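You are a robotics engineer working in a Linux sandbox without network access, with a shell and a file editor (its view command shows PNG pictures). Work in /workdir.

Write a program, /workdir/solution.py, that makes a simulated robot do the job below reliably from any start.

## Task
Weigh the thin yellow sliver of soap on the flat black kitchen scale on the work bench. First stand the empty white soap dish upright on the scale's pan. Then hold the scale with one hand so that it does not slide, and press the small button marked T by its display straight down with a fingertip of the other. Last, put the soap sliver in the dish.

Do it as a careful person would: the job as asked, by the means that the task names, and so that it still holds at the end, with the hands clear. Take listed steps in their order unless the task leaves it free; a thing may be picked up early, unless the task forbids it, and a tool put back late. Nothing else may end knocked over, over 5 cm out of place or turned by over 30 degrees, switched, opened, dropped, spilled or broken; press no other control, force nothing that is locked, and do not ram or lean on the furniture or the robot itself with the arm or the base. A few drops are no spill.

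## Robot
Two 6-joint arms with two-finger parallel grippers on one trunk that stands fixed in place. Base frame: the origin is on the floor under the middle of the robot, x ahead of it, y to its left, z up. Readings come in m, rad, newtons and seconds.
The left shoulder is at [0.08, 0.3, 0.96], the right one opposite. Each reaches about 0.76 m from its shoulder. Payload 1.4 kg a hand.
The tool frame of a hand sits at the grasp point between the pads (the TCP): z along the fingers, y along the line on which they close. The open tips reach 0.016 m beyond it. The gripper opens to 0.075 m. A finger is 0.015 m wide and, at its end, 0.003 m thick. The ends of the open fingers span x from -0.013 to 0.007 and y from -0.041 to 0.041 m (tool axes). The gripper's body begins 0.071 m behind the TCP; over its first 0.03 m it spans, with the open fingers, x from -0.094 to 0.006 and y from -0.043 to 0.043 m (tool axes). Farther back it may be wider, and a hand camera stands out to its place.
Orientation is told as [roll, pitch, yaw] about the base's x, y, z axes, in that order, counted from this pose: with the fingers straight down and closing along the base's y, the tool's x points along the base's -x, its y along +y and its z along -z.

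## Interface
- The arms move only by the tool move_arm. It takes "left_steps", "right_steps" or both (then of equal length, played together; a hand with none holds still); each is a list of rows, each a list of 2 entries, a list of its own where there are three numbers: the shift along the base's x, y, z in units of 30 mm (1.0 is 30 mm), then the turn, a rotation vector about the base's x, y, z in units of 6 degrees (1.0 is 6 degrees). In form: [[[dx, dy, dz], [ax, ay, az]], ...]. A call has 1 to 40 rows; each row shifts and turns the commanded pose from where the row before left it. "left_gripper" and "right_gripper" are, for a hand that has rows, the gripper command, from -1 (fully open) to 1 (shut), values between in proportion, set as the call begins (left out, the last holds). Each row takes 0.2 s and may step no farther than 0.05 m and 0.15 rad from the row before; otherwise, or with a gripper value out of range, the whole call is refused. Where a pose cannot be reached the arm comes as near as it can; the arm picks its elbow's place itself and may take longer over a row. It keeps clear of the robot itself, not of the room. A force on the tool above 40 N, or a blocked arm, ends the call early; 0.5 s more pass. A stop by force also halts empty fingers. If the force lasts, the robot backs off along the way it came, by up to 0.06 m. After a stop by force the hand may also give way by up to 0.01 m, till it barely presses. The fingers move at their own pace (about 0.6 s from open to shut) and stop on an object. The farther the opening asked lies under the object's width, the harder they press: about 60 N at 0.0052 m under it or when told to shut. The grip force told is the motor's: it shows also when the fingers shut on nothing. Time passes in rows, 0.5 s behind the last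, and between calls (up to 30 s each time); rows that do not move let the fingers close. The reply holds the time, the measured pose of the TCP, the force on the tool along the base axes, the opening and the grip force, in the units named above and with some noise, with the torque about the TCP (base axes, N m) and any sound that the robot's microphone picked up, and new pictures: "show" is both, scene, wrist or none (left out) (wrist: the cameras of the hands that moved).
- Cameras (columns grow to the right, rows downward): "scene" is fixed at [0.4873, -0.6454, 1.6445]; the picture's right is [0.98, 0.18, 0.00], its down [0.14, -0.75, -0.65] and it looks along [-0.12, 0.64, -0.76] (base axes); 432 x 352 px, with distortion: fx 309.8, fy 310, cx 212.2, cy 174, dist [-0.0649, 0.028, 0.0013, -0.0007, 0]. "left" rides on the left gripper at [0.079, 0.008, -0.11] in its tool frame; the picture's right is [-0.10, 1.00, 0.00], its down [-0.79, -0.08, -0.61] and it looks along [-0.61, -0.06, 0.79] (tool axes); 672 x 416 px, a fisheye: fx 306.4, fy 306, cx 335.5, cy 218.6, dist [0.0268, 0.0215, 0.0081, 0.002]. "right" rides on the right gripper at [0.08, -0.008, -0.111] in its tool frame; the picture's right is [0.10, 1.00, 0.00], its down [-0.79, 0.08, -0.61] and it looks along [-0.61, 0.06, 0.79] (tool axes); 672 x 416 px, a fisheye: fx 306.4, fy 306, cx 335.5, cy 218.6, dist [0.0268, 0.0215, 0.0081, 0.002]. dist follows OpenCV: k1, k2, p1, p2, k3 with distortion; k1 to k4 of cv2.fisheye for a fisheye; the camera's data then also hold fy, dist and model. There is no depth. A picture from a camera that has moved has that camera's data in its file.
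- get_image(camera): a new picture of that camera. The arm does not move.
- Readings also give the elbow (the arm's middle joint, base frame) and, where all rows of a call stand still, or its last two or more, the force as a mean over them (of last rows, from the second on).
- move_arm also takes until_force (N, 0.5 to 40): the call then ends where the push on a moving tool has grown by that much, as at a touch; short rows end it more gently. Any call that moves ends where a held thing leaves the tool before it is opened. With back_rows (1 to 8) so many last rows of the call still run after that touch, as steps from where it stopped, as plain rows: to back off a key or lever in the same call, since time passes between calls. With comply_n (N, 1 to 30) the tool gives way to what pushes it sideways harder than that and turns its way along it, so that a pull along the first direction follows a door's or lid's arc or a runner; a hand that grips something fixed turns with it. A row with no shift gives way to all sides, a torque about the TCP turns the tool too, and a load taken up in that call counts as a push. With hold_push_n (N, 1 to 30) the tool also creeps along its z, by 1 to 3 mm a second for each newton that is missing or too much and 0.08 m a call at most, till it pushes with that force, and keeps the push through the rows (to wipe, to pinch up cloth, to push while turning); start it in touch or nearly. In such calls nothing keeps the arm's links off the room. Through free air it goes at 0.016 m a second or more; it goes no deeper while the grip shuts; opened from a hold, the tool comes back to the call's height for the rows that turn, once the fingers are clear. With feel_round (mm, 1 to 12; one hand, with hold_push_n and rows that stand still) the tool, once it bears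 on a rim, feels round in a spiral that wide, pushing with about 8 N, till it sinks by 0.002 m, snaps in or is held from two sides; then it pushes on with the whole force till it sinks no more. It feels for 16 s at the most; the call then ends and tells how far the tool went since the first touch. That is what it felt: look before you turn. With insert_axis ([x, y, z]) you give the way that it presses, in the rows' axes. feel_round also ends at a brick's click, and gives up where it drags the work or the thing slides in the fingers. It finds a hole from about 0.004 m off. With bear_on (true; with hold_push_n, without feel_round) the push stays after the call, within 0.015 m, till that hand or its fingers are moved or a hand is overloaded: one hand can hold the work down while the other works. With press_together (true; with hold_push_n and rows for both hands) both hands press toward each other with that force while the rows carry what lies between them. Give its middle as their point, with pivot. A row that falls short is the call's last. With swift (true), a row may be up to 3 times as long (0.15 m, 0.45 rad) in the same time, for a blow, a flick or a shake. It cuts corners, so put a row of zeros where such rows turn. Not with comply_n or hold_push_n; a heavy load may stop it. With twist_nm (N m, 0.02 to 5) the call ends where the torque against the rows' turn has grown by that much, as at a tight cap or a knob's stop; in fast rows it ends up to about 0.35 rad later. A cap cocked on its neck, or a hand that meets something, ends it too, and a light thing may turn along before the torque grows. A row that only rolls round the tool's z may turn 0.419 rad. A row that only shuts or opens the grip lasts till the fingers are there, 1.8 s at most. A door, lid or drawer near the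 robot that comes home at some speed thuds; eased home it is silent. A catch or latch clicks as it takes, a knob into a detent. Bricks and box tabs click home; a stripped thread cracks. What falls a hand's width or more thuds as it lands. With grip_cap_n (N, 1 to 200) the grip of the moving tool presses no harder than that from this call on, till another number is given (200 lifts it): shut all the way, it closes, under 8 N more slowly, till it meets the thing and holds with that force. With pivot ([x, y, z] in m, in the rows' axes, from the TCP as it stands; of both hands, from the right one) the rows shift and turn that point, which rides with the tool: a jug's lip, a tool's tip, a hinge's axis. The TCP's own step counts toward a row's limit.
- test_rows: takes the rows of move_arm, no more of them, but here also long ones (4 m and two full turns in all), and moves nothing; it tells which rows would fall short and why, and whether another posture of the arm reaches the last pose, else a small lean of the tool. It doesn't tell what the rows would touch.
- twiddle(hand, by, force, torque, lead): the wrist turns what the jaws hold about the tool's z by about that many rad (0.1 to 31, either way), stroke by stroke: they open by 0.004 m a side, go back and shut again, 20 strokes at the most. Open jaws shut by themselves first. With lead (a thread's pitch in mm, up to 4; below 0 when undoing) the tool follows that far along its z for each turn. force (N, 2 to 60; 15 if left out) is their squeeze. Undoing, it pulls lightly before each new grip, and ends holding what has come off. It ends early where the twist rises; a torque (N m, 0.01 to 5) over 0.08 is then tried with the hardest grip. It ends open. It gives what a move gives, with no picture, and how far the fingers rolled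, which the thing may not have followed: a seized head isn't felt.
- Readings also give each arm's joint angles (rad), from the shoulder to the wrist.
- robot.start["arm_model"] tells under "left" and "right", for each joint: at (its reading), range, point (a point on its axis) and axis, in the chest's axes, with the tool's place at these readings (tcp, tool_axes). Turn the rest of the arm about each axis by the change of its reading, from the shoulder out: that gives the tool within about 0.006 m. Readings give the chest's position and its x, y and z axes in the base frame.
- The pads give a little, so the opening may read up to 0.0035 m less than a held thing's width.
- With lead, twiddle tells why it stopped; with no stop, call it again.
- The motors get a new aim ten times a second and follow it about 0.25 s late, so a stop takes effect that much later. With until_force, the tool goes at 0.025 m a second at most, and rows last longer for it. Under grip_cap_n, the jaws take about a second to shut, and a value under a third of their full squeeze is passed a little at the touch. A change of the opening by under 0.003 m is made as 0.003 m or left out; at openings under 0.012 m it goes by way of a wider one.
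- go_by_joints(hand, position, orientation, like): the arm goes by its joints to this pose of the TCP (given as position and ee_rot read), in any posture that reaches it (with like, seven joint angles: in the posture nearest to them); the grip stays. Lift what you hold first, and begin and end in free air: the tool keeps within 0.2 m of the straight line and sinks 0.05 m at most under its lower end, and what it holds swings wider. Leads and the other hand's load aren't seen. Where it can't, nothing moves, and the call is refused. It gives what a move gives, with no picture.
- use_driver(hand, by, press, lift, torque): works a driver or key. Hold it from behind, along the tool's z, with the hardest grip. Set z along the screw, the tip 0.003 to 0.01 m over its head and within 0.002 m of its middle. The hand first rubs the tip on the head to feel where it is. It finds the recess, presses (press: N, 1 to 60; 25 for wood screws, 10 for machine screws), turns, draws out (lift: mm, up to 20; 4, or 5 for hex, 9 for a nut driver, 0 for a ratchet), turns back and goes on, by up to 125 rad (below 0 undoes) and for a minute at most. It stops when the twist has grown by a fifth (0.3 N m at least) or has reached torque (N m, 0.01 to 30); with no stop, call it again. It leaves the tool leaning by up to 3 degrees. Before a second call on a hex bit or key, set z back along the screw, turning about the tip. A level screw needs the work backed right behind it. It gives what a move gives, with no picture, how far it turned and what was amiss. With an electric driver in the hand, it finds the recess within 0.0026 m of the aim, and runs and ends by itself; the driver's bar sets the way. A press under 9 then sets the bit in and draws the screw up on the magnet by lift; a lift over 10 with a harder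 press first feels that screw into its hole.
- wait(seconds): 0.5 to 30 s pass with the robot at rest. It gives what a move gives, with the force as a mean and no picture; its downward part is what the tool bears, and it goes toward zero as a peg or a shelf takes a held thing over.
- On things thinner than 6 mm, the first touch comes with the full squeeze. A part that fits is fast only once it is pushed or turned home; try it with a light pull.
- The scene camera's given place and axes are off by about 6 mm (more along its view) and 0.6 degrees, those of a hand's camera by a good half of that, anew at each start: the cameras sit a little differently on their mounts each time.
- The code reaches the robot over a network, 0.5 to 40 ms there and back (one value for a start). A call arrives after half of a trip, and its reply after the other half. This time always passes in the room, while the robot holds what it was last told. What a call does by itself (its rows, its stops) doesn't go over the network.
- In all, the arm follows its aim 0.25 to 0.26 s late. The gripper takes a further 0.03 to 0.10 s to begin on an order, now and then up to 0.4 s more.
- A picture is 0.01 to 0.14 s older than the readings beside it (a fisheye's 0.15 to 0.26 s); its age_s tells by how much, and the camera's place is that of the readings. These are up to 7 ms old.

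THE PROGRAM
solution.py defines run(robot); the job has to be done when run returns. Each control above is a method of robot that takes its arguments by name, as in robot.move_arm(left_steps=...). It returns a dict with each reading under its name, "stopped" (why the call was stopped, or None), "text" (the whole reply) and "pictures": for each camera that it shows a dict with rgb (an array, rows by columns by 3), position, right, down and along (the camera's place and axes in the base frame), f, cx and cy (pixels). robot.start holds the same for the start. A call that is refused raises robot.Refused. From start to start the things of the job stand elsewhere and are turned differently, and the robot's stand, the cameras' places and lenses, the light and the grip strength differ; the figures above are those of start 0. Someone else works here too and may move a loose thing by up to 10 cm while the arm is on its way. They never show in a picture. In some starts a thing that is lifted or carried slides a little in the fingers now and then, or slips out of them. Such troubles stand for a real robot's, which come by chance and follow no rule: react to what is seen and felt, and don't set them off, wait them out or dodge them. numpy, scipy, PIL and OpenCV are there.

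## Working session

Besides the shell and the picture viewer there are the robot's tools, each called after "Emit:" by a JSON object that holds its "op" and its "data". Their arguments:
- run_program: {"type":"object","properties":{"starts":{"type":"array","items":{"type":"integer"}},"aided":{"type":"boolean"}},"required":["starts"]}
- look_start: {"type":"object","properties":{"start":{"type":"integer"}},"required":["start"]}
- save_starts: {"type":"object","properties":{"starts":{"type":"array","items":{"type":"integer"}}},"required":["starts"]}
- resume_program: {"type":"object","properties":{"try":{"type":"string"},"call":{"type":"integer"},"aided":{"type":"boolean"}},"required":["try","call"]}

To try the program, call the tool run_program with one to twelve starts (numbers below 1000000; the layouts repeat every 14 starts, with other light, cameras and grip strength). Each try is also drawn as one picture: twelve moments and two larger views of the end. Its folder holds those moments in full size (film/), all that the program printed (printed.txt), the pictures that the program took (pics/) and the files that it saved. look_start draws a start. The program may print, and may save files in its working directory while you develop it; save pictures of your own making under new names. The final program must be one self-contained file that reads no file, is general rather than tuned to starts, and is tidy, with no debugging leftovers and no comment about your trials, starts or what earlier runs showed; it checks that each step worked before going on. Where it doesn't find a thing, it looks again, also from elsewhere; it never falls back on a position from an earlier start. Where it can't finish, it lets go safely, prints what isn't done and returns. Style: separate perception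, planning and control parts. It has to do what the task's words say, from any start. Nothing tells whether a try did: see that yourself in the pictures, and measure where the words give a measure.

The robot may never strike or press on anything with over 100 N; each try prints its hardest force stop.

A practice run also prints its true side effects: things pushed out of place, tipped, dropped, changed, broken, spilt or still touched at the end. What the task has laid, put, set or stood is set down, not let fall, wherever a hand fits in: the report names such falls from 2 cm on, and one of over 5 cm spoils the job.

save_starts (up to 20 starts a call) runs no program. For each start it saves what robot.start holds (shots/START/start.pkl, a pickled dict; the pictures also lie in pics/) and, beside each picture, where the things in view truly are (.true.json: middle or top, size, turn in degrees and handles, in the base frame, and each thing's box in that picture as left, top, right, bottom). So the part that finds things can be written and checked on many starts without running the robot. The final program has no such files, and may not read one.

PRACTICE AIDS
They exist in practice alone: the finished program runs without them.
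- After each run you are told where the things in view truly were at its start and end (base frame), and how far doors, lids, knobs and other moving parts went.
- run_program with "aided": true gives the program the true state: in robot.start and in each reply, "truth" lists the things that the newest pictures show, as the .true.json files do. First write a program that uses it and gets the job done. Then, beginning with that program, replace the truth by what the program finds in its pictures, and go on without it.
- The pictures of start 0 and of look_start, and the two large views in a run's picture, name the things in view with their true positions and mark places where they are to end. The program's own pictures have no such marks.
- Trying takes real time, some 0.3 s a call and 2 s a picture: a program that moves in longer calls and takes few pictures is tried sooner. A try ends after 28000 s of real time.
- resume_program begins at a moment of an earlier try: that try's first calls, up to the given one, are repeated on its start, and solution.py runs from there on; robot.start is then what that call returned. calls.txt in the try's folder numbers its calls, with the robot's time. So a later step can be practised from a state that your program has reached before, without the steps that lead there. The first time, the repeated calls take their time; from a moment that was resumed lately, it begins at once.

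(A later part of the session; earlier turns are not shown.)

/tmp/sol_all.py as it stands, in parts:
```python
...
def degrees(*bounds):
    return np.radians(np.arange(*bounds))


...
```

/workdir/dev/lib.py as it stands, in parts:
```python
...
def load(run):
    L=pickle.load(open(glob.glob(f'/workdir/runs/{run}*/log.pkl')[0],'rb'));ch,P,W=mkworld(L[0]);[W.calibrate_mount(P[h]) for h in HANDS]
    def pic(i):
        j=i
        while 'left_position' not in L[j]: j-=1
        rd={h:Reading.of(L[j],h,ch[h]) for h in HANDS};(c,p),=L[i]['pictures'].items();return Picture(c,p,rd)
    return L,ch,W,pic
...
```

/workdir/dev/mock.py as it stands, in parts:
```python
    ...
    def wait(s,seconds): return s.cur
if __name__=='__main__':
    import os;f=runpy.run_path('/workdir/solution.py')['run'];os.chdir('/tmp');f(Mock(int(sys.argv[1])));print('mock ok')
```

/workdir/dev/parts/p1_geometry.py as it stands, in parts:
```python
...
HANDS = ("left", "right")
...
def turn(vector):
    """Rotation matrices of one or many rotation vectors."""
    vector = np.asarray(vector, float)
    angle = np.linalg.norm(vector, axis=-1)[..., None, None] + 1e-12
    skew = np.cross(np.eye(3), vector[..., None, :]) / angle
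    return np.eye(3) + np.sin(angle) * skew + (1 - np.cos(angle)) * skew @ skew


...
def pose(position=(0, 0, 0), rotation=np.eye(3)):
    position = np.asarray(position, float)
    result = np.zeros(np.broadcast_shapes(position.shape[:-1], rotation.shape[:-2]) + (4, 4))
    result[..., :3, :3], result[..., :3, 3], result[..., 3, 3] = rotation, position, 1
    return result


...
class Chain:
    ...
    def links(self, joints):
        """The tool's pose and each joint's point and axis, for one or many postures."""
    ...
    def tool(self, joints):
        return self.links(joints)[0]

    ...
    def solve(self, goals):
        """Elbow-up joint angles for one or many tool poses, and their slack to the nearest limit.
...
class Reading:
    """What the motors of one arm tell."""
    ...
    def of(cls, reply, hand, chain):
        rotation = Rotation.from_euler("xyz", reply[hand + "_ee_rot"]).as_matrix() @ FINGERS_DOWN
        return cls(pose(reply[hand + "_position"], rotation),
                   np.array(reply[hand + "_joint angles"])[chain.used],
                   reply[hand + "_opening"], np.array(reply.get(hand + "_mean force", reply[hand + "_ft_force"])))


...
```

```bash
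cd /workdir; cat dev/parts/p5_job.py dev/parts/p9_dev.py dev/lib.py dev/show.py
```

```text
# ======================================================================================
# The job: its steps, the check after each of them, and what to do when one fails
# ======================================================================================

class Trouble(Exception):
    """A step did not work out."""


MISHAPS = (Trouble, NoWay, Stopped)
VIEW_DISTANCE = {Scale: 0.27, Dish: 0.22, Soap: 0.22}
GRIP_WIDTH = {Dish: (0.002, 0.016), Soap: (0.030, 0.050)}
GRIP_FORCE = {Dish: 200, Soap: 18}
HOLD_FORCE, MOST_PRESS_FORCE = 7.0, 32.0


class Job:
    ATTEMPTS = 6

    def __init__(self, robot):
        chains = {hand: Chain(robot.start, hand) for hand in HANDS}
        readings = {hand: Reading.of(robot.start, hand, chains[hand]) for hand in HANDS}
        pictures = {hand: Picture(hand, robot.start["pictures"][hand], readings) for hand in HANDS}
        self.world = World(chains, pictures)
        self.planner = Planner(self.world)
        self.arms = Arms(robot, self.world, self.planner)
        self.uncalibrated = [hand for hand in HANDS if not self.world.calibrate_mount(pictures[hand])]
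        self.picture = None  # the one in which a thing was last seen
        self.taken_from = {}  # by hand: its pose when it took what it holds

    # ---- looking

    def see(self, camera, thing, anywhere=False, picture=None):
        """Look for a thing from where a camera is; tells how far it has moved, or None where it is not seen."""
        picture = picture or self.arms.picture(camera)
        sighting = self.world.sight(picture, thing, anywhere)
        if sighting is None:
            return None
        self.picture = picture
        return self.world.accept(sighting)

    def look(self, hand, thing):
        """See a thing from near by, if need be from several sides; tells whether it was there."""
        for veer in (0.0, 0.0, 0.5, -0.5):
            self.visit(hand, self.planner.view(hand, self.world.pose_of(thing)[:3, 3], VIEW_DISTANCE[thing], veer))
            moved = self.see(hand, thing)
            if moved is not None and moved < 0.04:
                return True
        return False

    def leads(self, thing):
        """Goes through all ways of spotting a thing, and yields whenever it has a place for it."""
        if self.world.knows(thing):
            yield
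        self.world.forget(thing)
        self.park(*HANDS)
        if self.see("scene", thing, anywhere=True) is not None:
            yield
        for hand, point in self.planner.search_points():
            self.world.forget(thing)
            self.visit(hand, self.planner.view(hand, point, 0.3))
            if self.see(hand, thing, anywhere=True) is not None:
                yield

    def find(self, thing, hand=None):
        """Have a close look at a thing, wherever it is, with a given hand or the nearer one; tells which."""
        for _ in self.leads(thing):
            chosen = hand or self.planner.nearer_hand(self.world.pose_of(thing)[:3, 3])
            if self.look(chosen, thing):
                return chosen
        self.world.forget(thing)
        raise Trouble(f"the {thing.name} was not found")

    def inspect(self, hand):
        """Look at the scale and at what stands on it; tells whether the dish stands well on the pan."""
        self.find(Scale, hand)
        if not self.world.knows(Dish) or self.see(hand, Dish, picture=self.picture) is None:
            self.find(Dish)
        dish = self.world.relative(Dish, Scale)
        return np.abs(dish[:3, 3] - Scale.pan).max() < 0.022 and tilt_of(dish) < 0.05

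    def reads_zero(self, hand):
        """Whether the display shows zero, from the last picture or else from better places."""
        for veer in (None, 0.0, -0.4, 0.4):
            if veer is not None:
                self.visit(hand, self.planner.view(hand, place(self.world.pose_of(Scale), Scale.display), 0.2, veer))
                self.see(hand, Scale)
            zero = self.world.display_is_zero(self.picture)
            if zero is not None:
                return zero
        raise Trouble("the display could not be read")

    # ---- moving

    def park(self, *hands):
        goals = {hand: self.planner.parked(hand) for hand in hands}
        goals = {hand: goal for hand, goal in goals.items()
                 if np.linalg.norm(difference(self.arms.pose(hand), goal)[0]) > 0.05}
        if goals:
            self.arms.transit(goals, rest=1)

    def visit(self, hand, goal, opening=FULL_OPENING):
        """Take an empty hand to a pose, with the other one out of its way."""
        self.park(other_hand(hand))
        self.arms.transit({hand: goal}, rest=1, **fingers(hand, opening))

    def take(self, hand, thing, plan):
        """Grip a thing and lift it a little; `plan` gives the grip for where the thing is."""
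        for _ in range(3):
            grip = plan()
            on_thing = inverse(self.world.pose_of(thing)) @ grip
            self.visit(hand, self.planner.lifted(hand, grip, Planner.HOVER), OPENING[thing])
            moved = self.see(hand, thing)
            if moved is None:
                self.find(thing, hand)
            elif moved < 0.008:
                break
        else:
            raise Trouble(f"the {thing.name} was not seen under the fingers")
        grip = self.world.pose_of(thing) @ on_thing
        above = shifted(grip, UP * 0.007 * (thing is Soap))
        self.arms.straight(hand, above, 0.008)
        if self.arms.settle(hand, above, 0.002, 3) > 0.007:
            raise Trouble(f"the fingers did not get down around the {thing.name}")
        if thing is Soap:
            self.arms.touch_down(hand, 0.014)
            self.arms.relax(hand)
        low, high = GRIP_WIDTH[thing]
        if not low < self.arms.grip(hand, 0.0, GRIP_FORCE[thing]) < high:
            raise Trouble(f"the fingers did not close on the {thing.name}")
        self.taken_from[hand] = self.arms.pose(hand)
        in_tool = inverse(self.arms.pose(hand)) @ self.world.pose_of(thing)
        in_tool[1, 3] = inverse(on_thing)[1, 3]  # the closing fingers centre the thing
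        self.world.held[hand] = thing, in_tool
        self.world.forget(thing)
        lifted = self.planner.lifted(hand, self.arms.pose(hand), 0.028)
        self.arms.straight(hand, lifted, 0.007)
        self.arms.settle(hand, lifted, 0.004, 2)
        self.check_load(hand)

    def holds(self, hand):
        return hand in self.world.held and self.arms.readings[hand].opening > GRIP_WIDTH[self.world.held[hand][0]][0]

    def check_load(self, hand):
        """Make sure that the hand still has its thing, and see how it lies in the fingers by now."""
        if not self.holds(hand):
            raise Trouble(f"the {self.world.held[hand][0].name} slipped out")
        self.world.refit_held(self.arms.picture(hand))

    def carry(self, hand, goal):
        self.arms.follow({hand: self.planner.carriage(hand, self.arms.pose(hand), goal, self.world.held[hand][0])})
        self.arms.settle(hand, goal, 0.003, 2)
        self.check_load(hand)

    def release(self, hand, margin):
        """Let go of a thing where it is, and draw the fingers up out of it."""
        thing, in_tool = self.world.held.pop(hand)
        self.world.assume(thing, self.arms.pose(hand) @ in_tool, 0.01)
        self.arms.grip(hand, self.arms.readings[hand].opening + margin)
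        self.arms.lift(hand, 0.055, 0.008)

    def set_down(self, hand, goal, farthest):
        """Lower what a hand holds till it bears on something, and let go of it."""
        self.arms.straight(hand, shifted(goal, UP * 0.008), 0.006)
        if not self.arms.touch_down(hand, farthest):
            raise Trouble("nothing was felt under the load")
        self.arms.relax(hand)
        self.release(hand, 0.016)

    def recover(self):
        """Put back what is held, and take both hands up and away."""
        for hand in HANDS:
            self.arms.relax(hand)
            if self.holds(hand):
                self.carry(hand, self.planner.lifted(hand, self.taken_from[hand], 0.028))
                self.set_down(hand, self.taken_from[hand], 0.04)
            elif hand in self.world.held:
                self.release(hand, 0.0)
            elif self.arms.pose(hand)[2, 3] < self.world.bench + 0.06:
                self.arms.grip(hand, self.arms.readings[hand].opening + 0.012)
        for hand in HANDS:
            self.park(hand)

    # ---- the steps

    def survey(self):
        self.park(*HANDS)
        self.uncalibrated = [hand for hand in self.uncalibrated if not self.world.calibrate_mount(self.arms.picture(hand))]
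        picture = self.arms.picture("scene")
        for thing in (Scale, Dish, Soap):
            self.see("scene", thing, True, picture)

    def stand_dish(self):
        hand = self.planner.nearer_hand(self.world.pose_of(Dish)[:3, 3]) if self.world.knows(Dish) else HANDS[0]
        self.find(Scale, hand)
        hand = self.find(Dish)
        spot = place(self.world.pose_of(Scale), Scale.pan)
        if np.linalg.norm(self.world.pose_of(Dish)[:3, 3] - spot) > 0.018:
            self.take(hand, Dish, lambda: self.planner.dish_grip(hand))
            for _ in range(3):
                self.carry(hand, shifted(self.planner.standing(hand), UP * 0.016))
                if (self.see("scene", Scale) or 0.0) < 0.012:
                    break
            self.set_down(hand, self.planner.standing(hand), 0.025)
        if not self.inspect(other_hand(hand)):
            raise Trouble("the dish does not stand well on the pan")

    def tare(self):
        scale = self.world.pose_of(Scale)
        presser = HANDS[int(place(scale, Scale.button)[1] < place(scale, Scale.ledge)[1])]
        holder = other_hand(presser)

        def plan():
            frame = self.world.pose_of(Scale)
            press = self.planner.fingertip(presser, place(frame, Scale.button))
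            return press, self.planner.fingertip(holder, place(frame, Scale.ledge), beside=press)

        self.find(Scale, holder)
        press, hold = plan()
        self.visit(holder, self.planner.lifted(holder, hold, Planner.HOVER), 0.0)
        if (self.see(holder, Scale) or 0.0) > 0.008:
            raise Trouble("the scale was moved")
        self.hold_down(holder, plan()[1])
        self.press_button(presser, press)
        zero = self.see(presser, Scale) is not None and self.world.display_is_zero(self.picture)
        self.arms.transit({presser: self.planner.parked(presser)})
        self.arms.relax(holder)
        self.arms.lift(holder, 0.04, 0.008)
        self.find(Scale, presser)
        if not self.reads_zero(presser):
            raise Trouble("the display did not go to zero")

    def hold_down(self, hand, hold):
        above = shifted(hold, UP * 0.010)
        self.arms.straight(hand, above, 0.008)
        self.arms.settle(hand, above, 0.002, 2)
        if not self.arms.touch_down(hand, 0.022) or not self.arms.bear_down(hand, HOLD_FORCE):
            raise Trouble("the scale was not felt under the holding hand")

    def press_button(self, hand, press):
        on_scale = inverse(self.world.pose_of(Scale)) @ press
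        self.arms.transit({hand: self.planner.lifted(hand, press, 0.035)}, rest=1, **fingers(hand, 0.0))
        moved = self.see(hand, Scale)
        if moved is None or moved > 0.012:
            raise Trouble("the scale is not where it was")
        above = shifted(self.world.pose_of(Scale) @ on_scale, UP * 0.008)
        self.arms.straight(hand, above, 0.007)
        self.arms.settle(hand, above, 0.0015, 3)
        clicked = self.arms.bear_down(hand, MOST_PRESS_FORCE, until="click") == "click"
        if clicked:
            self.arms.sink(hand, 0.003)
        self.arms.relax(hand)
        self.arms.lift(hand, 0.035, 0.008, rest=1)
        if not clicked:
            raise Trouble("the button did not click")

    def lay_soap(self):
        hand = self.planner.nearer_hand(self.world.pose_of(Soap)[:3, 3]) if self.world.knows(Soap) else HANDS[1]
        if not self.shows_soap(hand):
            hand = self.find(Soap)
            self.take(hand, Soap, lambda: self.planner.soap_grip(hand))
            opening = self.arms.readings[hand].opening + 0.007
            for _ in range(3):
                self.carry(hand, self.planner.over_dish(hand, opening))
                if (self.see(hand, Dish) or 0.0) < 0.008:
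                    break
            goal = self.planner.laying(hand, opening)
            for height in (0.03, 0.0):
                self.arms.straight(hand, shifted(goal, UP * height), 0.006)
                self.arms.settle(hand, shifted(goal, UP * height), 0.0015, 2)
            self.release(hand, 0.007)
            if not self.shows_soap(hand):
                raise Trouble("the soap is not in the dish")
        if self.reads_zero(hand):
            raise Trouble("the display shows no weight")

    def shows_soap(self, hand):
        self.find(Dish, hand)
        return self.world.soap_in_dish(self.picture)

    # ---- the whole

    def attempt(self, step):
        """Try a step till it works; gives what went wrong last where it never does."""
        for _ in range(self.ATTEMPTS):
            try:
                return step()
            except MISHAPS as mishap:
                trouble = str(mishap)
                print("Trying again:", trouble)
            self.withdraw()
        return trouble

    def withdraw(self):
        for _ in range(3):
            try:
                return self.recover()
            except MISHAPS as mishap:
                print("While withdrawing:", mishap)

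    def run(self):
        steps = [("look over the bench", self.survey), ("stand the dish on the pan", self.stand_dish),
                 ("hold the scale and press T", self.tare), ("put the soap in the dish", self.lay_soap)]
        for number, (name, step) in enumerate(steps):
            trouble = self.attempt(step)
            if trouble:
                print("Not done:", "; ".join(name for name, _ in steps[number:]), f"({trouble})")
                return
        self.withdraw()
        print("Done: the soap lies in the dish on the tared scale.")


def run(robot):
    Job(robot).run()


# ---- development wrapper
import pickle,sys,traceback
np.set_printoptions(linewidth=200,suppress=True,precision=1)
class Rec:
    def __init__(s,r): s.r=r;s.start=r.start;s.Refused=r.Refused;s.log=[dict(r.start,tag='start')];s.notes=[]
    def __getattr__(s,n):
        f=getattr(s.r,n)
        def call(**k):
            st=[x.name for x in traceback.extract_stack()[:-1]];st=st[len(st)-st[::-1].index('attempt'):] if 'attempt' in st else []
            rep=f(**k);s.log.append(dict(rep,tag='.'.join(x for x in st if x[0] not in '_<' and x not in('follow','picture','wrapped')),call=n,args=k));return rep
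        return call
def run(robot):
    R=Rec(robot);ev=[]
    def spy(cls,name,fmt):
        f=getattr(cls,name)
        def wrapped(*a,**k):
            out=f(*a,**k);ev.append(f'{len(R.log)-1} {name} {fmt(out,*a,**k)}');return out
        setattr(cls,name,wrapped)
    J=Job(R);W=J.world
    spy(World,'sight',lambda o,w,p,t,*a:f"{p.camera} {t.name} "+(f"v{o.track.visible:.2f} s{o.track.support:.2f} lv{o.rest[2,3]*1e3:.0f} tilt{np.degrees(tilt_of(o.rest)):.0f} {o.values[40:42]*1e3}" if o else 'NONE'))
    spy(World,'accept',lambda o,*a:f'{o*1e3:.0f} bench{W.bench*1e3:.1f}')
    spy(World,'refit_held',lambda o,w,p:f"{o} {w.held[p.camera][1][:3,3]*1e3} tilt{np.degrees(tilt_of(J.arms.pose(p.camera)@w.held[p.camera][1])):.0f}")
    spy(World,'display_is_zero',lambda o,*a:o);spy(World,'soap_in_dish',lambda o,*a:o)
    spy(Arms,'settle',lambda o,*a:f'{o*1e3:.1f}');spy(Arms,'grip',lambda o,*a:f'{o*1e3:.1f}')
    spy(Arms,'touch_down',lambda o,a,h,*r:f"{o} tip{(place(a.pose(h),FINGERTIP)[2]-W.bench)*1e3:.1f} F{a.readings[h].force}"+(f" load{(place(a.pose(h)@W.held[h][1],(0,0,0))[2]-W.bench)*1e3:.1f}" if h in W.held else ''))
    spy(Arms,'bear_down',lambda o,a,h,*r,**k:f"{o} tip{place(inverse(W.pose_of(Scale))@a.pose(h),FINGERTIP)*1e3} tilt{np.degrees(np.pi-tilt_of(a.pose(h))):.0f} F{a.readings[h].force} lead{a.lead(h)*1e3}")
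    spy(Planner,'laying',lambda o,p,h,op:f"{(inverse(W.pose_of(Dish))@o@W.held[h][1])[:3,3]*1e3} pitch{np.degrees(tilt_of(o@W.held[h][1])):.0f} tool{np.degrees(np.pi-tilt_of(o)):.0f}")
    try: J.run()
    finally:
        open('events.txt','w').write('\n'.join(ev)+'\n');pickle.dump(R.log,open('log.pkl','wb'))
import glob,pickle,json,sys,time,types
src=''.join(open(f).read() for f in sorted(glob.glob('/workdir/dev/parts/p[1-5]_*.py')))
open('/tmp/sol_all.py','w').write(src);sys.path.insert(0,'/tmp')
from sol_all import *
np.set_printoptions(linewidth=220,suppress=True,precision=1)
NAME={Scale:'kitchen scale',Dish:'soap dish',Soap:'soap sliver'}
def tru(rep,thing):
    for t in rep.get('truth',[]):
        if t['name']==NAME[thing] and 'centre' in t: return np.array([*t['centre'][:2],np.radians(t['yaw']+(90 if thing is Scale else 0))])
def shot(s):
    d=pickle.load(open(f'/workdir/shots/{s}/start.pkl','rb'));d['truth']=json.load(open(f'/workdir/shots/{s}/pics/000_scene.true.json'))['things'];return d
def pics(d,ch):
    rd={h:Reading.of(d,h,ch[h]) for h in HANDS};return {c:Picture(c,p,rd) for c,p in d['pictures'].items()}
def mkworld(d):
    ch={h:Chain(d,h) for h in HANDS};P=pics(d,ch);return ch,P,World(ch,P)
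def draw(track,values,im,col=(255,0,0),k=1):
    fr=track.placing(values);o=track.make_outline(inverse(fr)[:3,3]);px=track.picture.project(place(fr,o.points))
    for u,v in zip(px,track.picture.shows(px,track.hidden)): cv2.circle(im,tuple(np.round((u+.5)*k-.5).astype(int)),0 if k==1 else 1,col if v else (0,0,255),-1)
def mosaic(ims,n,path='/workdir/dev/w.png'):
    h=max(i.shape[0] for i in ims);w=max(i.shape[1] for i in ims)
    ims=[np.pad(i,((0,h-i.shape[0]),(0,w-i.shape[1]),(0,0))) for i in ims]
    while len(ims)%n: ims.append(ims[0]*0)
    cv2.imwrite(path,np.vstack([np.hstack(ims[i:i+n]) for i in range(0,len(ims),n)])[...,::-1])
def err(v,t,thing): return np.r_[(v[:2]-t[:2])*1e3,np.degrees(wrap(v[2]-t[2],thing.period))]
def load(run):
    L=pickle.load(open(glob.glob(f'/workdir/runs/{run}*/log.pkl')[0],'rb'));ch,P,W=mkworld(L[0]);[W.calibrate_mount(P[h]) for h in HANDS]
    def pic(i):
        j=i
        while 'left_position' not in L[j]: j-=1
        rd={h:Reading.of(L[j],h,ch[h]) for h in HANDS};(c,p),=L[i]['pictures'].items();return Picture(c,p,rd)
    return L,ch,W,pic
def overlay(track,frame,k=2,size=(460,400)):
    p=track.picture;im=cv2.resize(p.rgb,None,fx=k,fy=k,interpolation=cv2.INTER_CUBIC);o=track.make_outline(inverse(frame)[:3,3]);px=p.project(place(frame,o.points))
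    for u,v in zip(px,p.shows(px,track.hidden)): cv2.circle(im,tuple(np.round((u+.5)*k-.5).astype(int)),1,(255,0,0) if v else (0,0,255),-1)
    u=np.clip(px.mean(0)*k,0,im.shape[1::-1]).astype(int);w,h=size
    im=np.pad(im,((h,h),(w,w),(0,0)))[u[1]+h//2:u[1]+h//2+h,u[0]+w//2:u[0]+w//2+w]
    return np.ascontiguousarray(im if p.camera=='scene' else im[::-1,::-1])
def six(T): return np.r_[T[:3,3]*1e3,np.degrees(turn_vector(T[:3,:3]))]
# show.py run [tags...]: mosaic of the pictures of a logged run
from lib import *
L=pickle.load(open(glob.glob(f'../runs/{sys.argv[1]}*/log.pkl')[0],'rb'));ims=[];want=sys.argv[2:]
for i,d in enumerate(L):
    for c,p in (d.get('pictures') or {}).items():
        if want and not(d['tag'] in want or str(i) in want): continue
        im=np.array(p['rgb'])
        if c!='scene': im=np.ascontiguousarray(im[::-1,::-1])[:,60:-60].copy()
        cv2.putText(im,f"{i} {d['tag']} {c}",(5,18),0,.6,(255,0,255),2);ims.append(im)
mosaic(ims,3);print(len(ims))
```

Emit:
{"op": "run_program", "data": {"starts": [4,13], "aided": true}}

```text
start 4: the program ran to its end; ended at 423 s after 275 calls; force stops 0; side effects: none; picture: runs/007_start4/film.png
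truly, at the start (base frame, m): soap dish middle [0.485, 0.149, 0.883], turned 97.0 degrees; kitchen scale pan top [0.538, -0.02, 0.878], turned -90.0 degrees; kitchen scale middle [0.52, -0.02, 0.869], turned -90.0 degrees; kitchen scale tare button middle [0.434, -0.075, 0.879], slid to -0.0 (shut 0.0, open 0.002); soap sliver middle [0.41, -0.186, 0.866], turned 26.0 degrees; soap dish top [0.485, 0.149, 0.865], turned 97.0 degrees; folded glasses middle [0.66, 0.39, 0.881], turned -98.0 degrees; rechargeable battery middle [0.67, -0.22, 0.885], turned 90.0 degrees; rechargeable battery middle [0.65, -0.17, 0.885], turned 90.0 degrees; carbon monoxide alarm middle [0.701, -0.331, 0.899], turned -100.0 degrees; alarm test button middle [0.703, -0.312, 0.937], slid to -0.0 (shut 0.0, open 0.003); refill pot middle [0.68, -0.46, 0.9], turned 90.0 degrees; rechargeable battery middle [0.67, -0.12, 0.885], turned 90.0 degrees; measuring jug middle [0.7, 0.2, 0.932], turned -170.0 degrees; rechargeable battery middle [0.65, -0.07, 0.885], turned 90.0 degrees; travel pot middle [0.66, -0.545, 0.892], turned 90.0 degrees
truly, at the end (base frame, m): soap dish middle [0.508, -0.011, 0.901], turned 36.0 degrees; kitchen scale pan top [0.538, -0.02, 0.878], turned -90.0 degrees; kitchen scale middle [0.52, -0.02, 0.869], turned -90.0 degrees; kitchen scale tare button middle [0.434, -0.075, 0.879], slid to -0.0 (shut 0.0, open 0.002); soap sliver middle [0.41, -0.186, 0.866], turned 26.0 degrees; soap dish top [0.508, -0.011, 0.883], turned 36.0 degrees; folded glasses middle [0.66, 0.39, 0.881], turned -98.0 degrees; refill pot middle [0.68, -0.46, 0.9], turned 90.0 degrees; travel pot middle [0.66, -0.545, 0.892], turned 90.0 degrees
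truly, parts that move: kitchen scale tare button slides from 0 (shut) to 2 (open) mm: -0 at the start, -0 to 2 on the way, -0 at the end; alarm test button slides from 0 (shut) to 3 (open) mm: -0 at the start, -0 to -0 on the way, -0 at the end; dental drawer slides from 0 (shut) to 350 (open) mm: 0 at the start, 0 to 0 on the way, 0 at the end
Trying again: the display did not go to zero
Trying again: the display did not go to zero
Trying again: the display did not go to zero
Trying again: the display did not go to zero
Trying again: the display did not go to zero
Trying again: the display did not go to zero
Not done: hold the scale and press T; put the soap in the dish (the display did not go to zero)

start 13: the program ran to its end; ended at 435 s after 276 calls; force stops 0; side effects: none; picture: runs/007_start13/film.png
truly, at the start (base frame, m): soap dish middle [0.445, 0.207, 0.883], turned 138.0 degrees; kitchen scale pan top [0.588, -0.07, 0.878], turned -90.0 degrees; kitchen scale middle [0.57, -0.07, 0.869], turned -90.0 degrees; kitchen scale tare button middle [0.484, -0.125, 0.879], slid to -0.0 (shut 0.0, open 0.002); soap sliver middle [0.453, -0.283, 0.866], turned 164.0 degrees; soap dish top [0.445, 0.207, 0.865], turned 138.0 degrees; rechargeable battery middle [0.7, -0.22, 0.885], turned 90.0 degrees; rechargeable battery middle [0.72, -0.27, 0.885], turned 90.0 degrees; rechargeable battery middle [0.72, -0.17, 0.885], turned 90.0 degrees; rechargeable battery middle [0.7, -0.12, 0.885], turned 90.0 degrees; carbon monoxide alarm middle [0.751, -0.381, 0.899], turned -100.0 degrees; alarm test button middle [0.753, -0.362, 0.937], slid to -0.0 (shut 0.0, open 0.003); dental drawer middle [0.582, -0.05, 0.665], slid to 0.0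 (shut 0.0, open 0.35); folded glasses middle [0.71, 0.34, 0.881], turned -98.0 degrees; refill pot middle [0.73, -0.51, 0.9], turned 90.0 degrees; rechargeable battery middle [0.72, -0.07, 0.885], turned 90.0 degrees
truly, at the end (base frame, m): soap dish middle [0.59, -0.071, 0.901], turned 31.0 degrees; kitchen scale pan top [0.588, -0.07, 0.878], turned -90.0 degrees; kitchen scale middle [0.57, -0.07, 0.869], turned -90.0 degrees; kitchen scale tare button middle [0.484, -0.125, 0.879], slid to -0.0 (shut 0.0, open 0.002); soap sliver middle [0.453, -0.283, 0.866], turned 164.0 degrees; soap dish top [0.59, -0.071, 0.883], turned 31.0 degrees
truly, parts that move: kitchen scale tare button slides from 0 (shut) to 2 (open) mm: -0 at the start, -0 to 2 on the way, -0 at the end; alarm test button slides from 0 (shut) to 3 (open) mm: -0 at the start, -0 to -0 on the way, -0 at the end; dental drawer slides from 0 (shut) to 350 (open) mm: 0 at the start, 0 to 0 on the way, 0 at the end; ultrasonic start button slides from 0 (shut) to 3 (open) mm: -0 at the start, -0 to -0 on the way, -0 at the end
Trying again: the display did not go to zero
Trying again: the display did not go to zero
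Trying again: the display did not go to zero
Trying again: the display did not go to zero
Trying again: the display did not go to zero
Trying again: the display did not go to zero
Not done: hold the scale and press T; put the soap in the dish (the display did not go to zero)
```

```bash
cd /workdir; head -60 runs/007_start4/events.txt; echo; head -45 runs/007_start13/events.txt
```

```text
2 sight scene scale v1.00 s0.82 lv0 tilt0 [520.5 -20.2]
2 accept inf bench858.1
2 sight scene dish v1.00 s0.80 lv0 tilt0 [483.6 153.7]
2 accept inf bench858.2
2 sight scene soap v1.00 s1.00 lv0 tilt0 [ 408.  -185.2]
2 accept inf bench858.2
4 sight left scale v0.95 s1.00 lv0 tilt0 [507.2 -29.9]
4 accept 0 bench856.2
6 sight left dish v1.00 s1.00 lv0 tilt0 [477.  149.7]
6 accept 0 bench856.0
8 sight left dish v1.00 s0.90 lv0 tilt0 [474.6 149.8]
8 accept 0 bench857.8
11 settle 1.3
12 grip 5.8
14 settle 3.1
15 refit_held True [18.7 48.1 41.5] tilt2
18 settle 8.2
19 refit_held True [18.2 48.4 42.4] tilt1
20 sight scene scale v0.65 s0.73 lv0 tilt0 [513.8 -22.6]
20 accept 0 bench857.7
26 touch_down True tip44.4 F[ 6.5 -6.8  3.1] load21.2
28 grip 21.5
32 sight right scale v0.90 s0.87 lv0 tilt0 [511.6 -14. ]
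32 accept 0 bench857.9
32 sight right dish v1.00 s0.92 lv18 tilt0 [530.2 -26. ]
32 accept 0 bench857.6
35 sight left scale v0.75 s1.00 lv0 tilt0 [515.1 -22.1]
35 accept 0 bench857.9
37 sight left scale v0.83 s0.74 lv0 tilt0 [511.8 -23.1]
37 accept 0 bench857.6
39 settle 1.1
45 touch_down True tip20.5 F[-1.5 -0.5  4.2]
51 bear_down force tip[-63.2  43.2  19.5] tilt52 F[-0.7  0.3  7.1] lead[-20.8  16.2 -39. ]
53 sight right scale v0.78 s0.89 lv0 tilt0 [510. -22.]
53 accept 0 bench858.1
55 settle 1.1
62 bear_down click tip[-86.1 -56.2  19.1] tilt10 F[2.4 1.6 9.4] lead[  1.7   1.7 -21. ]
66 sight right scale v0.77 s0.89 lv0 tilt0 [509.5 -21.4]
66 accept 0 bench858.3
66 display_is_zero False
72 sight right scale v0.69 s0.93 lv0 tilt0 [513.2 -20.3]
72 accept 0 bench859.4
72 display_is_zero False
77 sight left scale v0.65 s1.00 lv0 tilt0 [511.6 -19.6]
77 accept 0 bench859.4
79 sight left scale v0.83 s0.72 lv0 tilt0 [510.6 -22. ]
79 accept 0 bench859.1
80 settle 1.5
85 touch_down True tip20.2 F[ 0.7 -2.2  4.6]
92 bear_down force tip[-64.4  39.9  19. ] tilt53 F[-0.1 -0.5  7.3] lead[-22.3  17.1 -41. ]
94 sight right scale v0.77 s0.89 lv0 tilt0 [509.3 -20.9]
94 accept 0 bench859.3
95 settle 0.6
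100 bear_down click tip[-86.6 -55.1  19.7] tilt9 F[4.5 3.4 7. ] lead[  1.1  -0.2 -13.6]
104 sight right scale v0.77 s0.89 lv0 tilt0 [509.6 -20.9]
104 accept 0 bench859.4
104 display_is_zero True
110 sight right scale v0.68 s0.93 lv0 tilt0 [512.2 -19.3]
110 accept 0 bench860.1
110 display_is_zero False

2 sight scene scale v1.00 s0.95 lv0 tilt0 [570.1 -83.7]
2 accept inf bench858.6
2 sight scene dish v1.00 s0.72 lv0 tilt0 [446.4 196.9]
2 accept inf bench858.5
2 sight scene soap v1.00 s1.00 lv0 tilt0 [ 448.7 -300. ]
2 accept inf bench858.5
4 sight left scale v0.89 s1.00 lv0 tilt0 [567.  -76.5]
4 accept 0 bench857.5
6 sight left dish v1.00 s1.00 lv0 tilt0 [447.  202.5]
6 accept 0 bench856.5
8 sight left dish v1.00 s0.75 lv0 tilt0 [443.3 204.5]
8 accept 0 bench859.5
11 settle 1.3
12 grip 8.1
14 settle 1.5
15 refit_held True [31.4 47.9 33.4] tilt3
18 settle 2.9
19 refit_held True [31.4 48.3 33.6] tilt0
20 sight scene scale v0.78 s0.94 lv0 tilt0 [567.5 -78.5]
20 accept 0 bench859.3
26 touch_down True tip47.4 F[ 3.1 -2.   2.7] load22.7
28 grip 23.7
32 sight right scale v0.63 s1.00 lv0 tilt0 [590.1 -76.4]
32 accept 0 bench862.2
32 sight right dish v1.00 s0.94 lv18 tilt0 [597.6 -70.5]
32 accept 0 bench863.4
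35 sight left scale v0.75 s1.00 lv0 tilt0 [574.5 -71.5]
35 accept 0 bench863.4
37 sight left scale v0.82 s0.75 lv0 tilt0 [579.  -77.5]
37 accept 0 bench859.6
40 settle 2.3
45 touch_down True tip20.2 F[0.7 1.  5.4]
55 bear_down force tip[-58.4  37.8  19.1] tilt54 F[0.3 0.2 7.5] lead[-26.2  18.7 -50.3]
57 sight right scale v0.77 s0.99 lv0 tilt0 [577.6 -68.8]
57 accept 0 bench860.0
61 settle 0.5
64 bear_down click tip[-88.4 -52.6  22.7] tilt12 F[7.8 2.8 3.5] lead[-0.5  1.3 -0.6]
68 sight right scale v0.76 s0.99 lv0 tilt0 [579.5 -68.1]
68 accept 0 bench860.0
68 display_is_zero False
74 sight right scale v0.74 s1.00 lv0 tilt0 [580.7 -67.4]
74 accept 0 bench859.9
74 display_is_zero False
79 sight left scale v0.71 s1.00 lv0 tilt0 [578.4 -65.7]
79 accept 0 bench859.6
```

View /workdir/runs/007_start4/film.png

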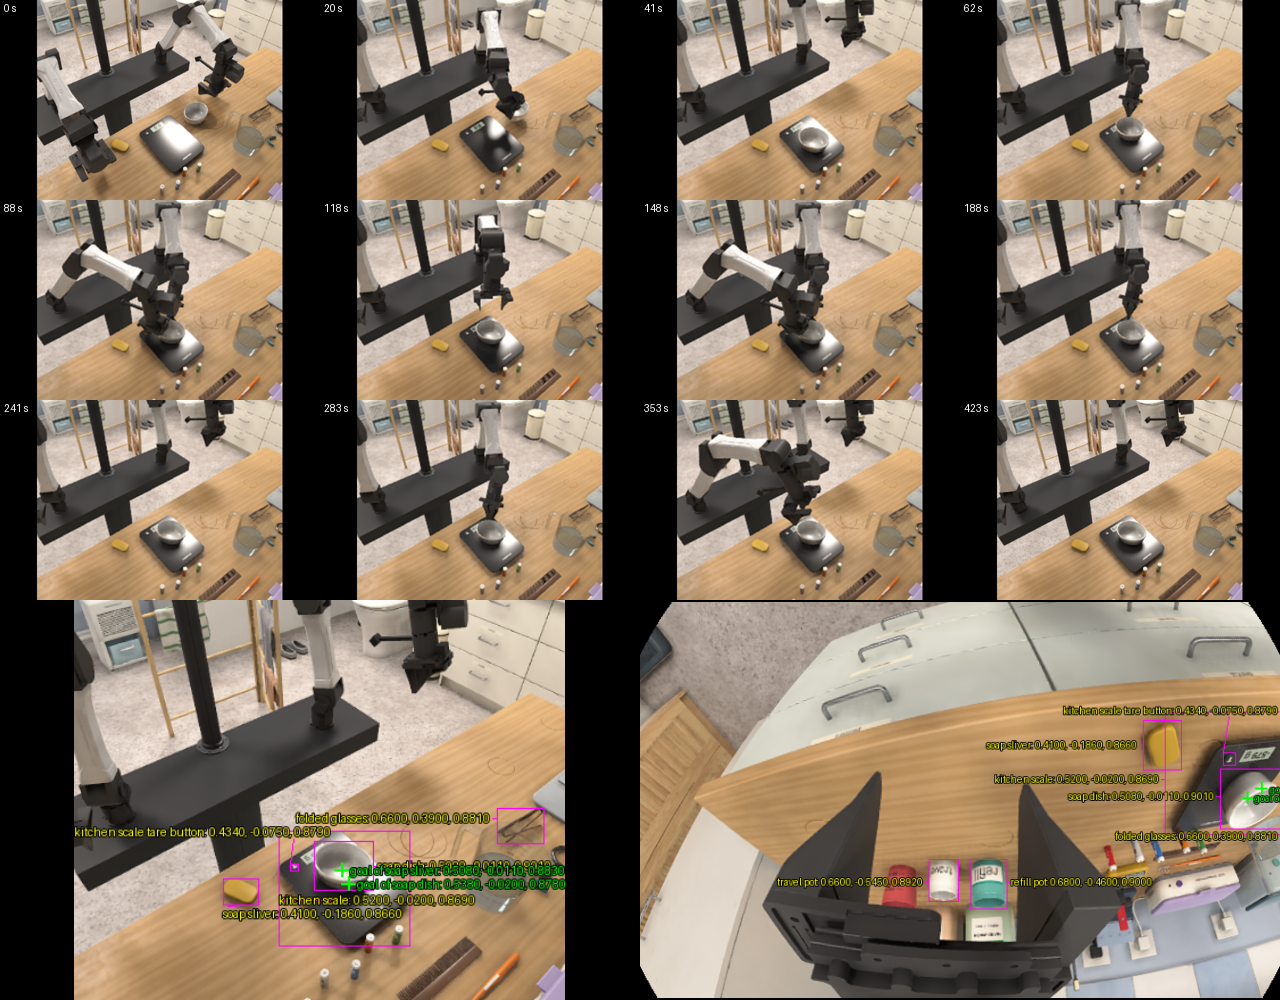

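```bash
cd /workdir/dev; OMP_NUM_THREADS=1 python show.py 007_start4 32 37 53 66 72 79 94 104 110; cat > /tmp/a.py <<'E'
import sys;sys.path.insert(0,'/workdir/dev')
from lib import *
L,ch,W,pic=load('007_start4')
for i in range(36,72):
    d=L[i]
    if 'left_position' in d: print(i,d['tag'][-28:],np.array(d['left_position'])*1e3,np.degrees(d['left_ee_rot']),d['left_ft_force'],d.get('left_mean force'),'|',np.array(d['right_position'])*1e3,d['right_ft_force'],d.get('heard'))
E
python /tmp/a.py
```

```text
9
36 tare.visit.transit [432.3  31.3 948.7] [  5.1 -48.1 -59.4] [-0.1, -1.2, 1.5] None | [ 259.1 -423.7 1033.7] [2.7, -1.2, 1.2] None
38 tare.hold_down.straight [431.5  27.7 914.7] [  5.4 -48.6 -61. ] [-1.8, 0.8, 1.9] None | [ 259.  -423.7 1033.7] [1.4, -1.0, 1.9] None
39 re.hold_down.settle.straight [434.3  27.9 916.5] [  5.5 -48.7 -60.9] [-4.9, 2.1, -1.3] None | [ 259.  -423.7 1033.7] [2.0, -1.0, 1.9] None
40 own.touch_down.sink.straight [434.8  27.8 914.9] [  5.7 -48.9 -61. ] [0.7, -0.5, 2.2] None | [ 259.  -423.7 1033.7] [1.2, -1.1, 1.0] None
41 own.touch_down.sink.straight [434.5  28.2 911.6] [  5.6 -48.7 -60.9] [1.9, -1.2, 1.3] None | [ 259.  -423.7 1033.6] [2.5, -0.1, 1.2] None
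42 own.touch_down.sink.straight [434.2  28.2 909. ] [  5.5 -48.7 -60.9] [0.3, -0.9, 1.8] None | [ 259.  -423.7 1033.6] [1.6, -1.1, 2.1] None
43 own.touch_down.sink.straight [434.8  27.5 908.8] [  5.8 -49.  -61.1] [0.1, -0.4, 3.6] None | [ 259.  -423.7 1033.6] [1.8, -0.9, 2.4] None
44 own.touch_down.sink.straight [436.3  26.7 908.7] [  6.2 -49.5 -61.4] [-2.1, 0.3, 2.7] None | [ 259.  -423.7 1033.6] [1.5, -1.1, 2.2] None
45 own.touch_down.sink.straight [439.8  24.5 908.9] [  7.1 -50.6 -62.1] [-1.5, -0.5, 4.2] None | [ 258.9 -423.6 1033.6] [2.0, -1.0, 1.3] None
46 down.bear_down.sink.straight [442.3  23.  909. ] [  7.8 -51.5 -62.7] [-0.3, -0.6, 4.3] [-0.64, -0.09, 4.76] | [ 258.9 -423.6 1033.6] [1.9, -0.4, 0.7] None
47 down.bear_down.sink.straight [444.   22.1 908.7] [  8.3 -52.  -63.1] [-0.6, -0.9, 4.5] [-0.3, 0.24, 5.29] | [ 258.9 -423.6 1033.6] [1.7, -1.9, 1.1] None
48 down.bear_down.sink.straight [446.6  20.3 908.7] [  9.  -52.7 -63.7] [-1.4, -0.6, 5.4] [-0.56, -0.11, 5.62] | [ 258.9 -423.6 1033.5] [2.3, -0.1, 1.8] None
49 down.bear_down.sink.straight [448.7  19.  908.6] [  9.7 -53.5 -64.3] [0.0, -0.2, 6.0] [-0.69, -0.52, 6.25] | [ 258.9 -423.6 1033.5] [1.4, -1.9, 1.2] None
50 down.bear_down.sink.straight [450.7  17.5 908.4] [ 10.4 -54.2 -65. ] [-0.7, -0.3, 6.3] [-0.28, -0.57, 6.48] | [ 258.8 -423.6 1033.5] [1.6, -1.5, 1.5] None
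51 down.bear_down.sink.straight [453.6  14.7 908.5] [ 11.3 -55.2 -65.8] [0.1, 0.1, 7.9] [-0.69, 0.27, 7.12] | [ 258.8 -423.6 1033.5] [1.1, -1.0, 1.0] None
52 tare.press_button.transit [453.9  14.6 908.6] [ 11.4 -55.3 -65.9] [-0.6, -0.2, 6.7] None | [442.5 -62.7 932.1] [3.0, 2.0, 1.0] None
54 tare.press_button.straight [453.9  14.6 908.6] [ 11.4 -55.3 -65.9] [-0.6, -0.4, 6.5] None | [441.6 -60.8 911.4] [6.6, 4.4, 0.0] None
55 press_button.settle.straight [453.9  14.6 908.6] [ 11.4 -55.3 -65.9] [-1.0, 0.6, 7.1] None | [440.1 -63.1 910.4] [5.6, 3.1, 1.0] None
56 tton.bear_down.sink.straight [454.   14.6 908.6] [ 11.5 -55.3 -65.9] [0.3, 0.2, 7.1] [-0.69, 0.08, 6.71] | [440.9 -62.6 908.9] [4.1, 2.8, 1.3] None
57 tton.bear_down.sink.straight [454.   14.6 908.6] [ 11.5 -55.3 -66. ] [-0.5, -0.4, 6.9] [-0.81, 0.03, 6.62] | [438.8 -64.2 905.1] [4.5, 2.8, 2.5] None
58 tton.bear_down.sink.straight [454.   14.6 908.5] [ 11.5 -55.3 -66. ] [-0.4, 0.8, 7.2] [-0.54, 0.43, 6.51] | [439.  -64.3 904.4] [4.0, 1.6, 3.8] None
59 tton.bear_down.sink.straight [454.1  14.6 908.5] [ 11.5 -55.3 -66. ] [-0.6, -0.2, 6.2] [-0.44, 0.03, 6.58] | [439.1 -64.9 902.3] [4.0, 2.6, 5.0] None
60 tton.bear_down.sink.straight [454.1  14.5 908.5] [ 11.5 -55.3 -66. ] [-0.7, 0.4, 6.3] [-1.01, 0.21, 6.65] | [438.7 -65.  901.5] [3.6, 2.9, 7.0] None
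61 tton.bear_down.sink.straight [454.1  14.5 908.5] [ 11.5 -55.3 -66. ] [-0.8, 0.2, 7.0] [-0.55, -0.19, 6.25] | [438.7 -65.4 900.9] [4.1, 3.2, 8.6] None
62 tton.bear_down.sink.straight [454.1  14.5 908.5] [ 11.5 -55.4 -66. ] [0.6, -0.3, 6.0] [-0.51, 0.08, 6.61] | [438.8 -65.2 900.2] [3.1, 1.7, 10.0] click
63 e.press_button.sink.straight [454.1  14.5 908.5] [ 11.5 -55.4 -66. ] [-0.7, 0.3, 7.4] None | [438.5 -64.8 899. ] [2.7, 3.3, 11.6] None
64 tare.press_button.relax [454.3  14.5 908.6] [ 11.6 -55.4 -66. ] [-0.7, 0.5, 7.0] None | [438.6 -65.9 901.1] [-1.0, -0.8, 1.9] None
65 e.press_button.lift.straight [454.4  14.5 908.6] [ 11.6 -55.4 -66.1] [-1.3, -0.5, 5.3] None | [438.  -66.2 934.8] [-1.9, -0.6, -1.8] None
67 tare.transit [454.5  14.4 908.6] [ 11.6 -55.4 -66.1] [-0.5, 0.7, 6.0] None | [ 263.2 -425.9 1036.5] [3.8, -1.1, 2.2] None
68 tare.relax [455.3  13.4 911. ] [ 12.4 -55.8 -66.8] [0.4, 0.1, 0.0] None | [ 263.2 -425.9 1036.5] [2.5, 0.3, 1.3] None
69 tare.lift.straight [451.6  15.8 943. ] [ 10.8 -54.6 -65.3] [-2.3, 1.7, -2.9] None | [ 263.1 -425.9 1036.4] [2.1, -0.7, 2.0] None
70 find.look.visit.park.transit [ 269.7  429.8 1041.1] [  3.  -21.1  17.3] [2.0, 0.4, 1.4] None | [ 263.  -425.9 1036.3] [2.5, -0.1, 0.6] None
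71 tare.find.look.visit.transit [ 269.6  429.9 1041.1] [  3.  -21.1  17.3] [2.1, 0.4, 0.7] None | [ 472.6  -42.9 1028. ] [-5.9, -3.0, -3.0] None
```

View /workdir/dev/w.png

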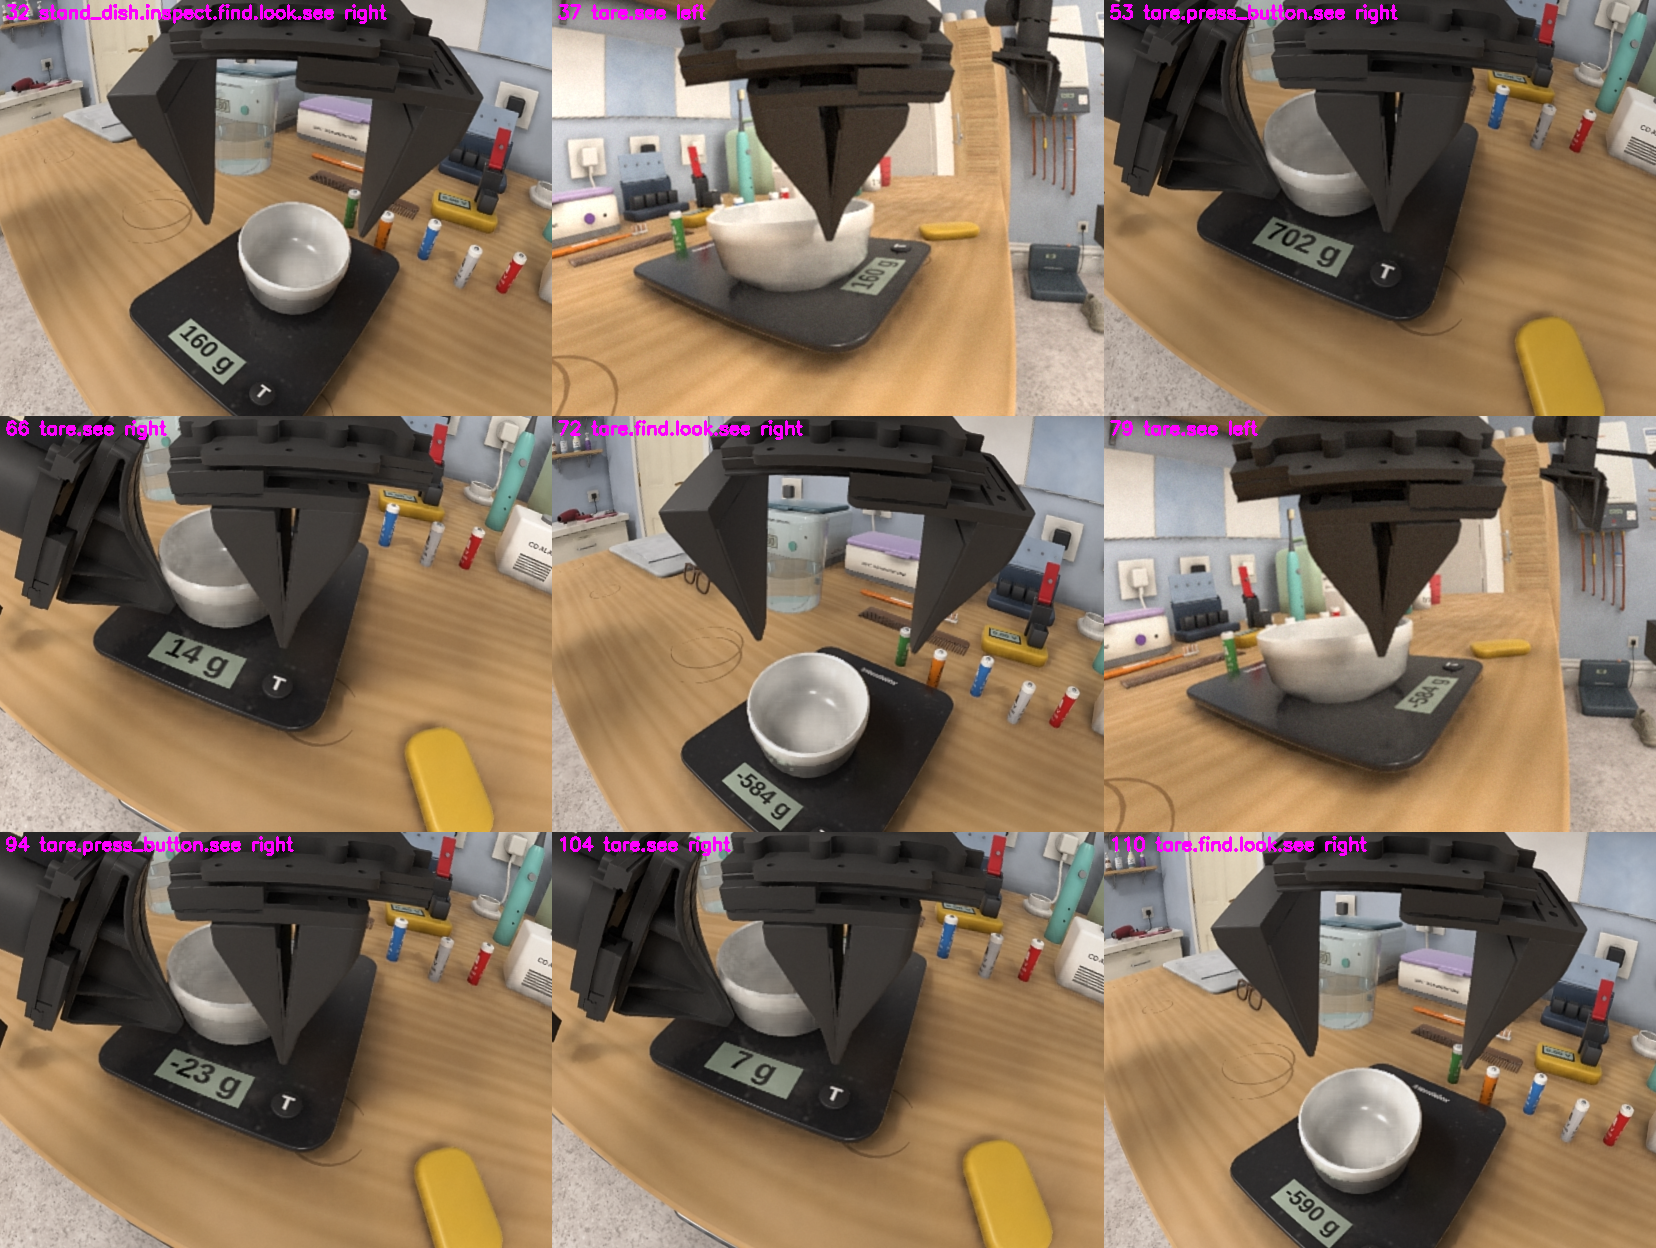

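```bash
cd /workdir/dev; cat > t13.py <<'E'
from lib import *
np.set_printoptions(precision=2)
def series(run,h):
    L,ch,W,pic=load(run);c=ch[h];cmd=c.tool(Reading.of(L[0],h,c).joints);out=[]
    for i,d in enumerate(L):
        if 'left_position' not in d or i==0: continue
        for s,r in d['args'].get(h+'_steps',[]):
            cmd=pose(cmd[:3,3]+np.array(s)*.03,turn(np.array(r)*np.radians(6))@cmd[:3,:3])
        R=Reading.of(d,h,c);qc=c.solve(cmd)[0];T,P,A=c.links(R.joints)
        J=np.concatenate([np.cross(A,T[:3,3]-P),A],-1)
        w=np.r_[d[h+'_ft_force'],d[h+'_ft_torque']]
        out.append((i,d['tag'],qc-R.joints,-J@w,w))
    return out
if __name__=='__main__':
  import matplotlib;matplotlib.use('Agg');import matplotlib.pyplot as plt
  f,ax=plt.subplots(2,3,figsize=(15,9))
  for run in ('007_start4','007_start13'):
    for h in HANDS:
        o=series(run,h);e=np.array([x[2] for x in o]);t=np.array([x[3] for x in o])
        print(run,h,[round(np.polyfit(e[:,j],t[:,j],1)[0],1) for j in range(6)])
        for j in range(6): ax.flat[j].plot(np.degrees(e[:,j]),t[:,j],'.',label=run+h)
  plt.legend();plt.savefig('w.png',dpi=70)
E
OMP_NUM_THREADS=1 python t13.py
```

```text
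Traceback (most recent call last):
  File "/workdir/dev/t13.py", line 15, in <module>
    import matplotlib;matplotlib.use('Agg');import matplotlib.pyplot as plt
    ^^^^^^^^^^^^^^^^^
ModuleNotFoundError: No module named 'matplotlib'
```

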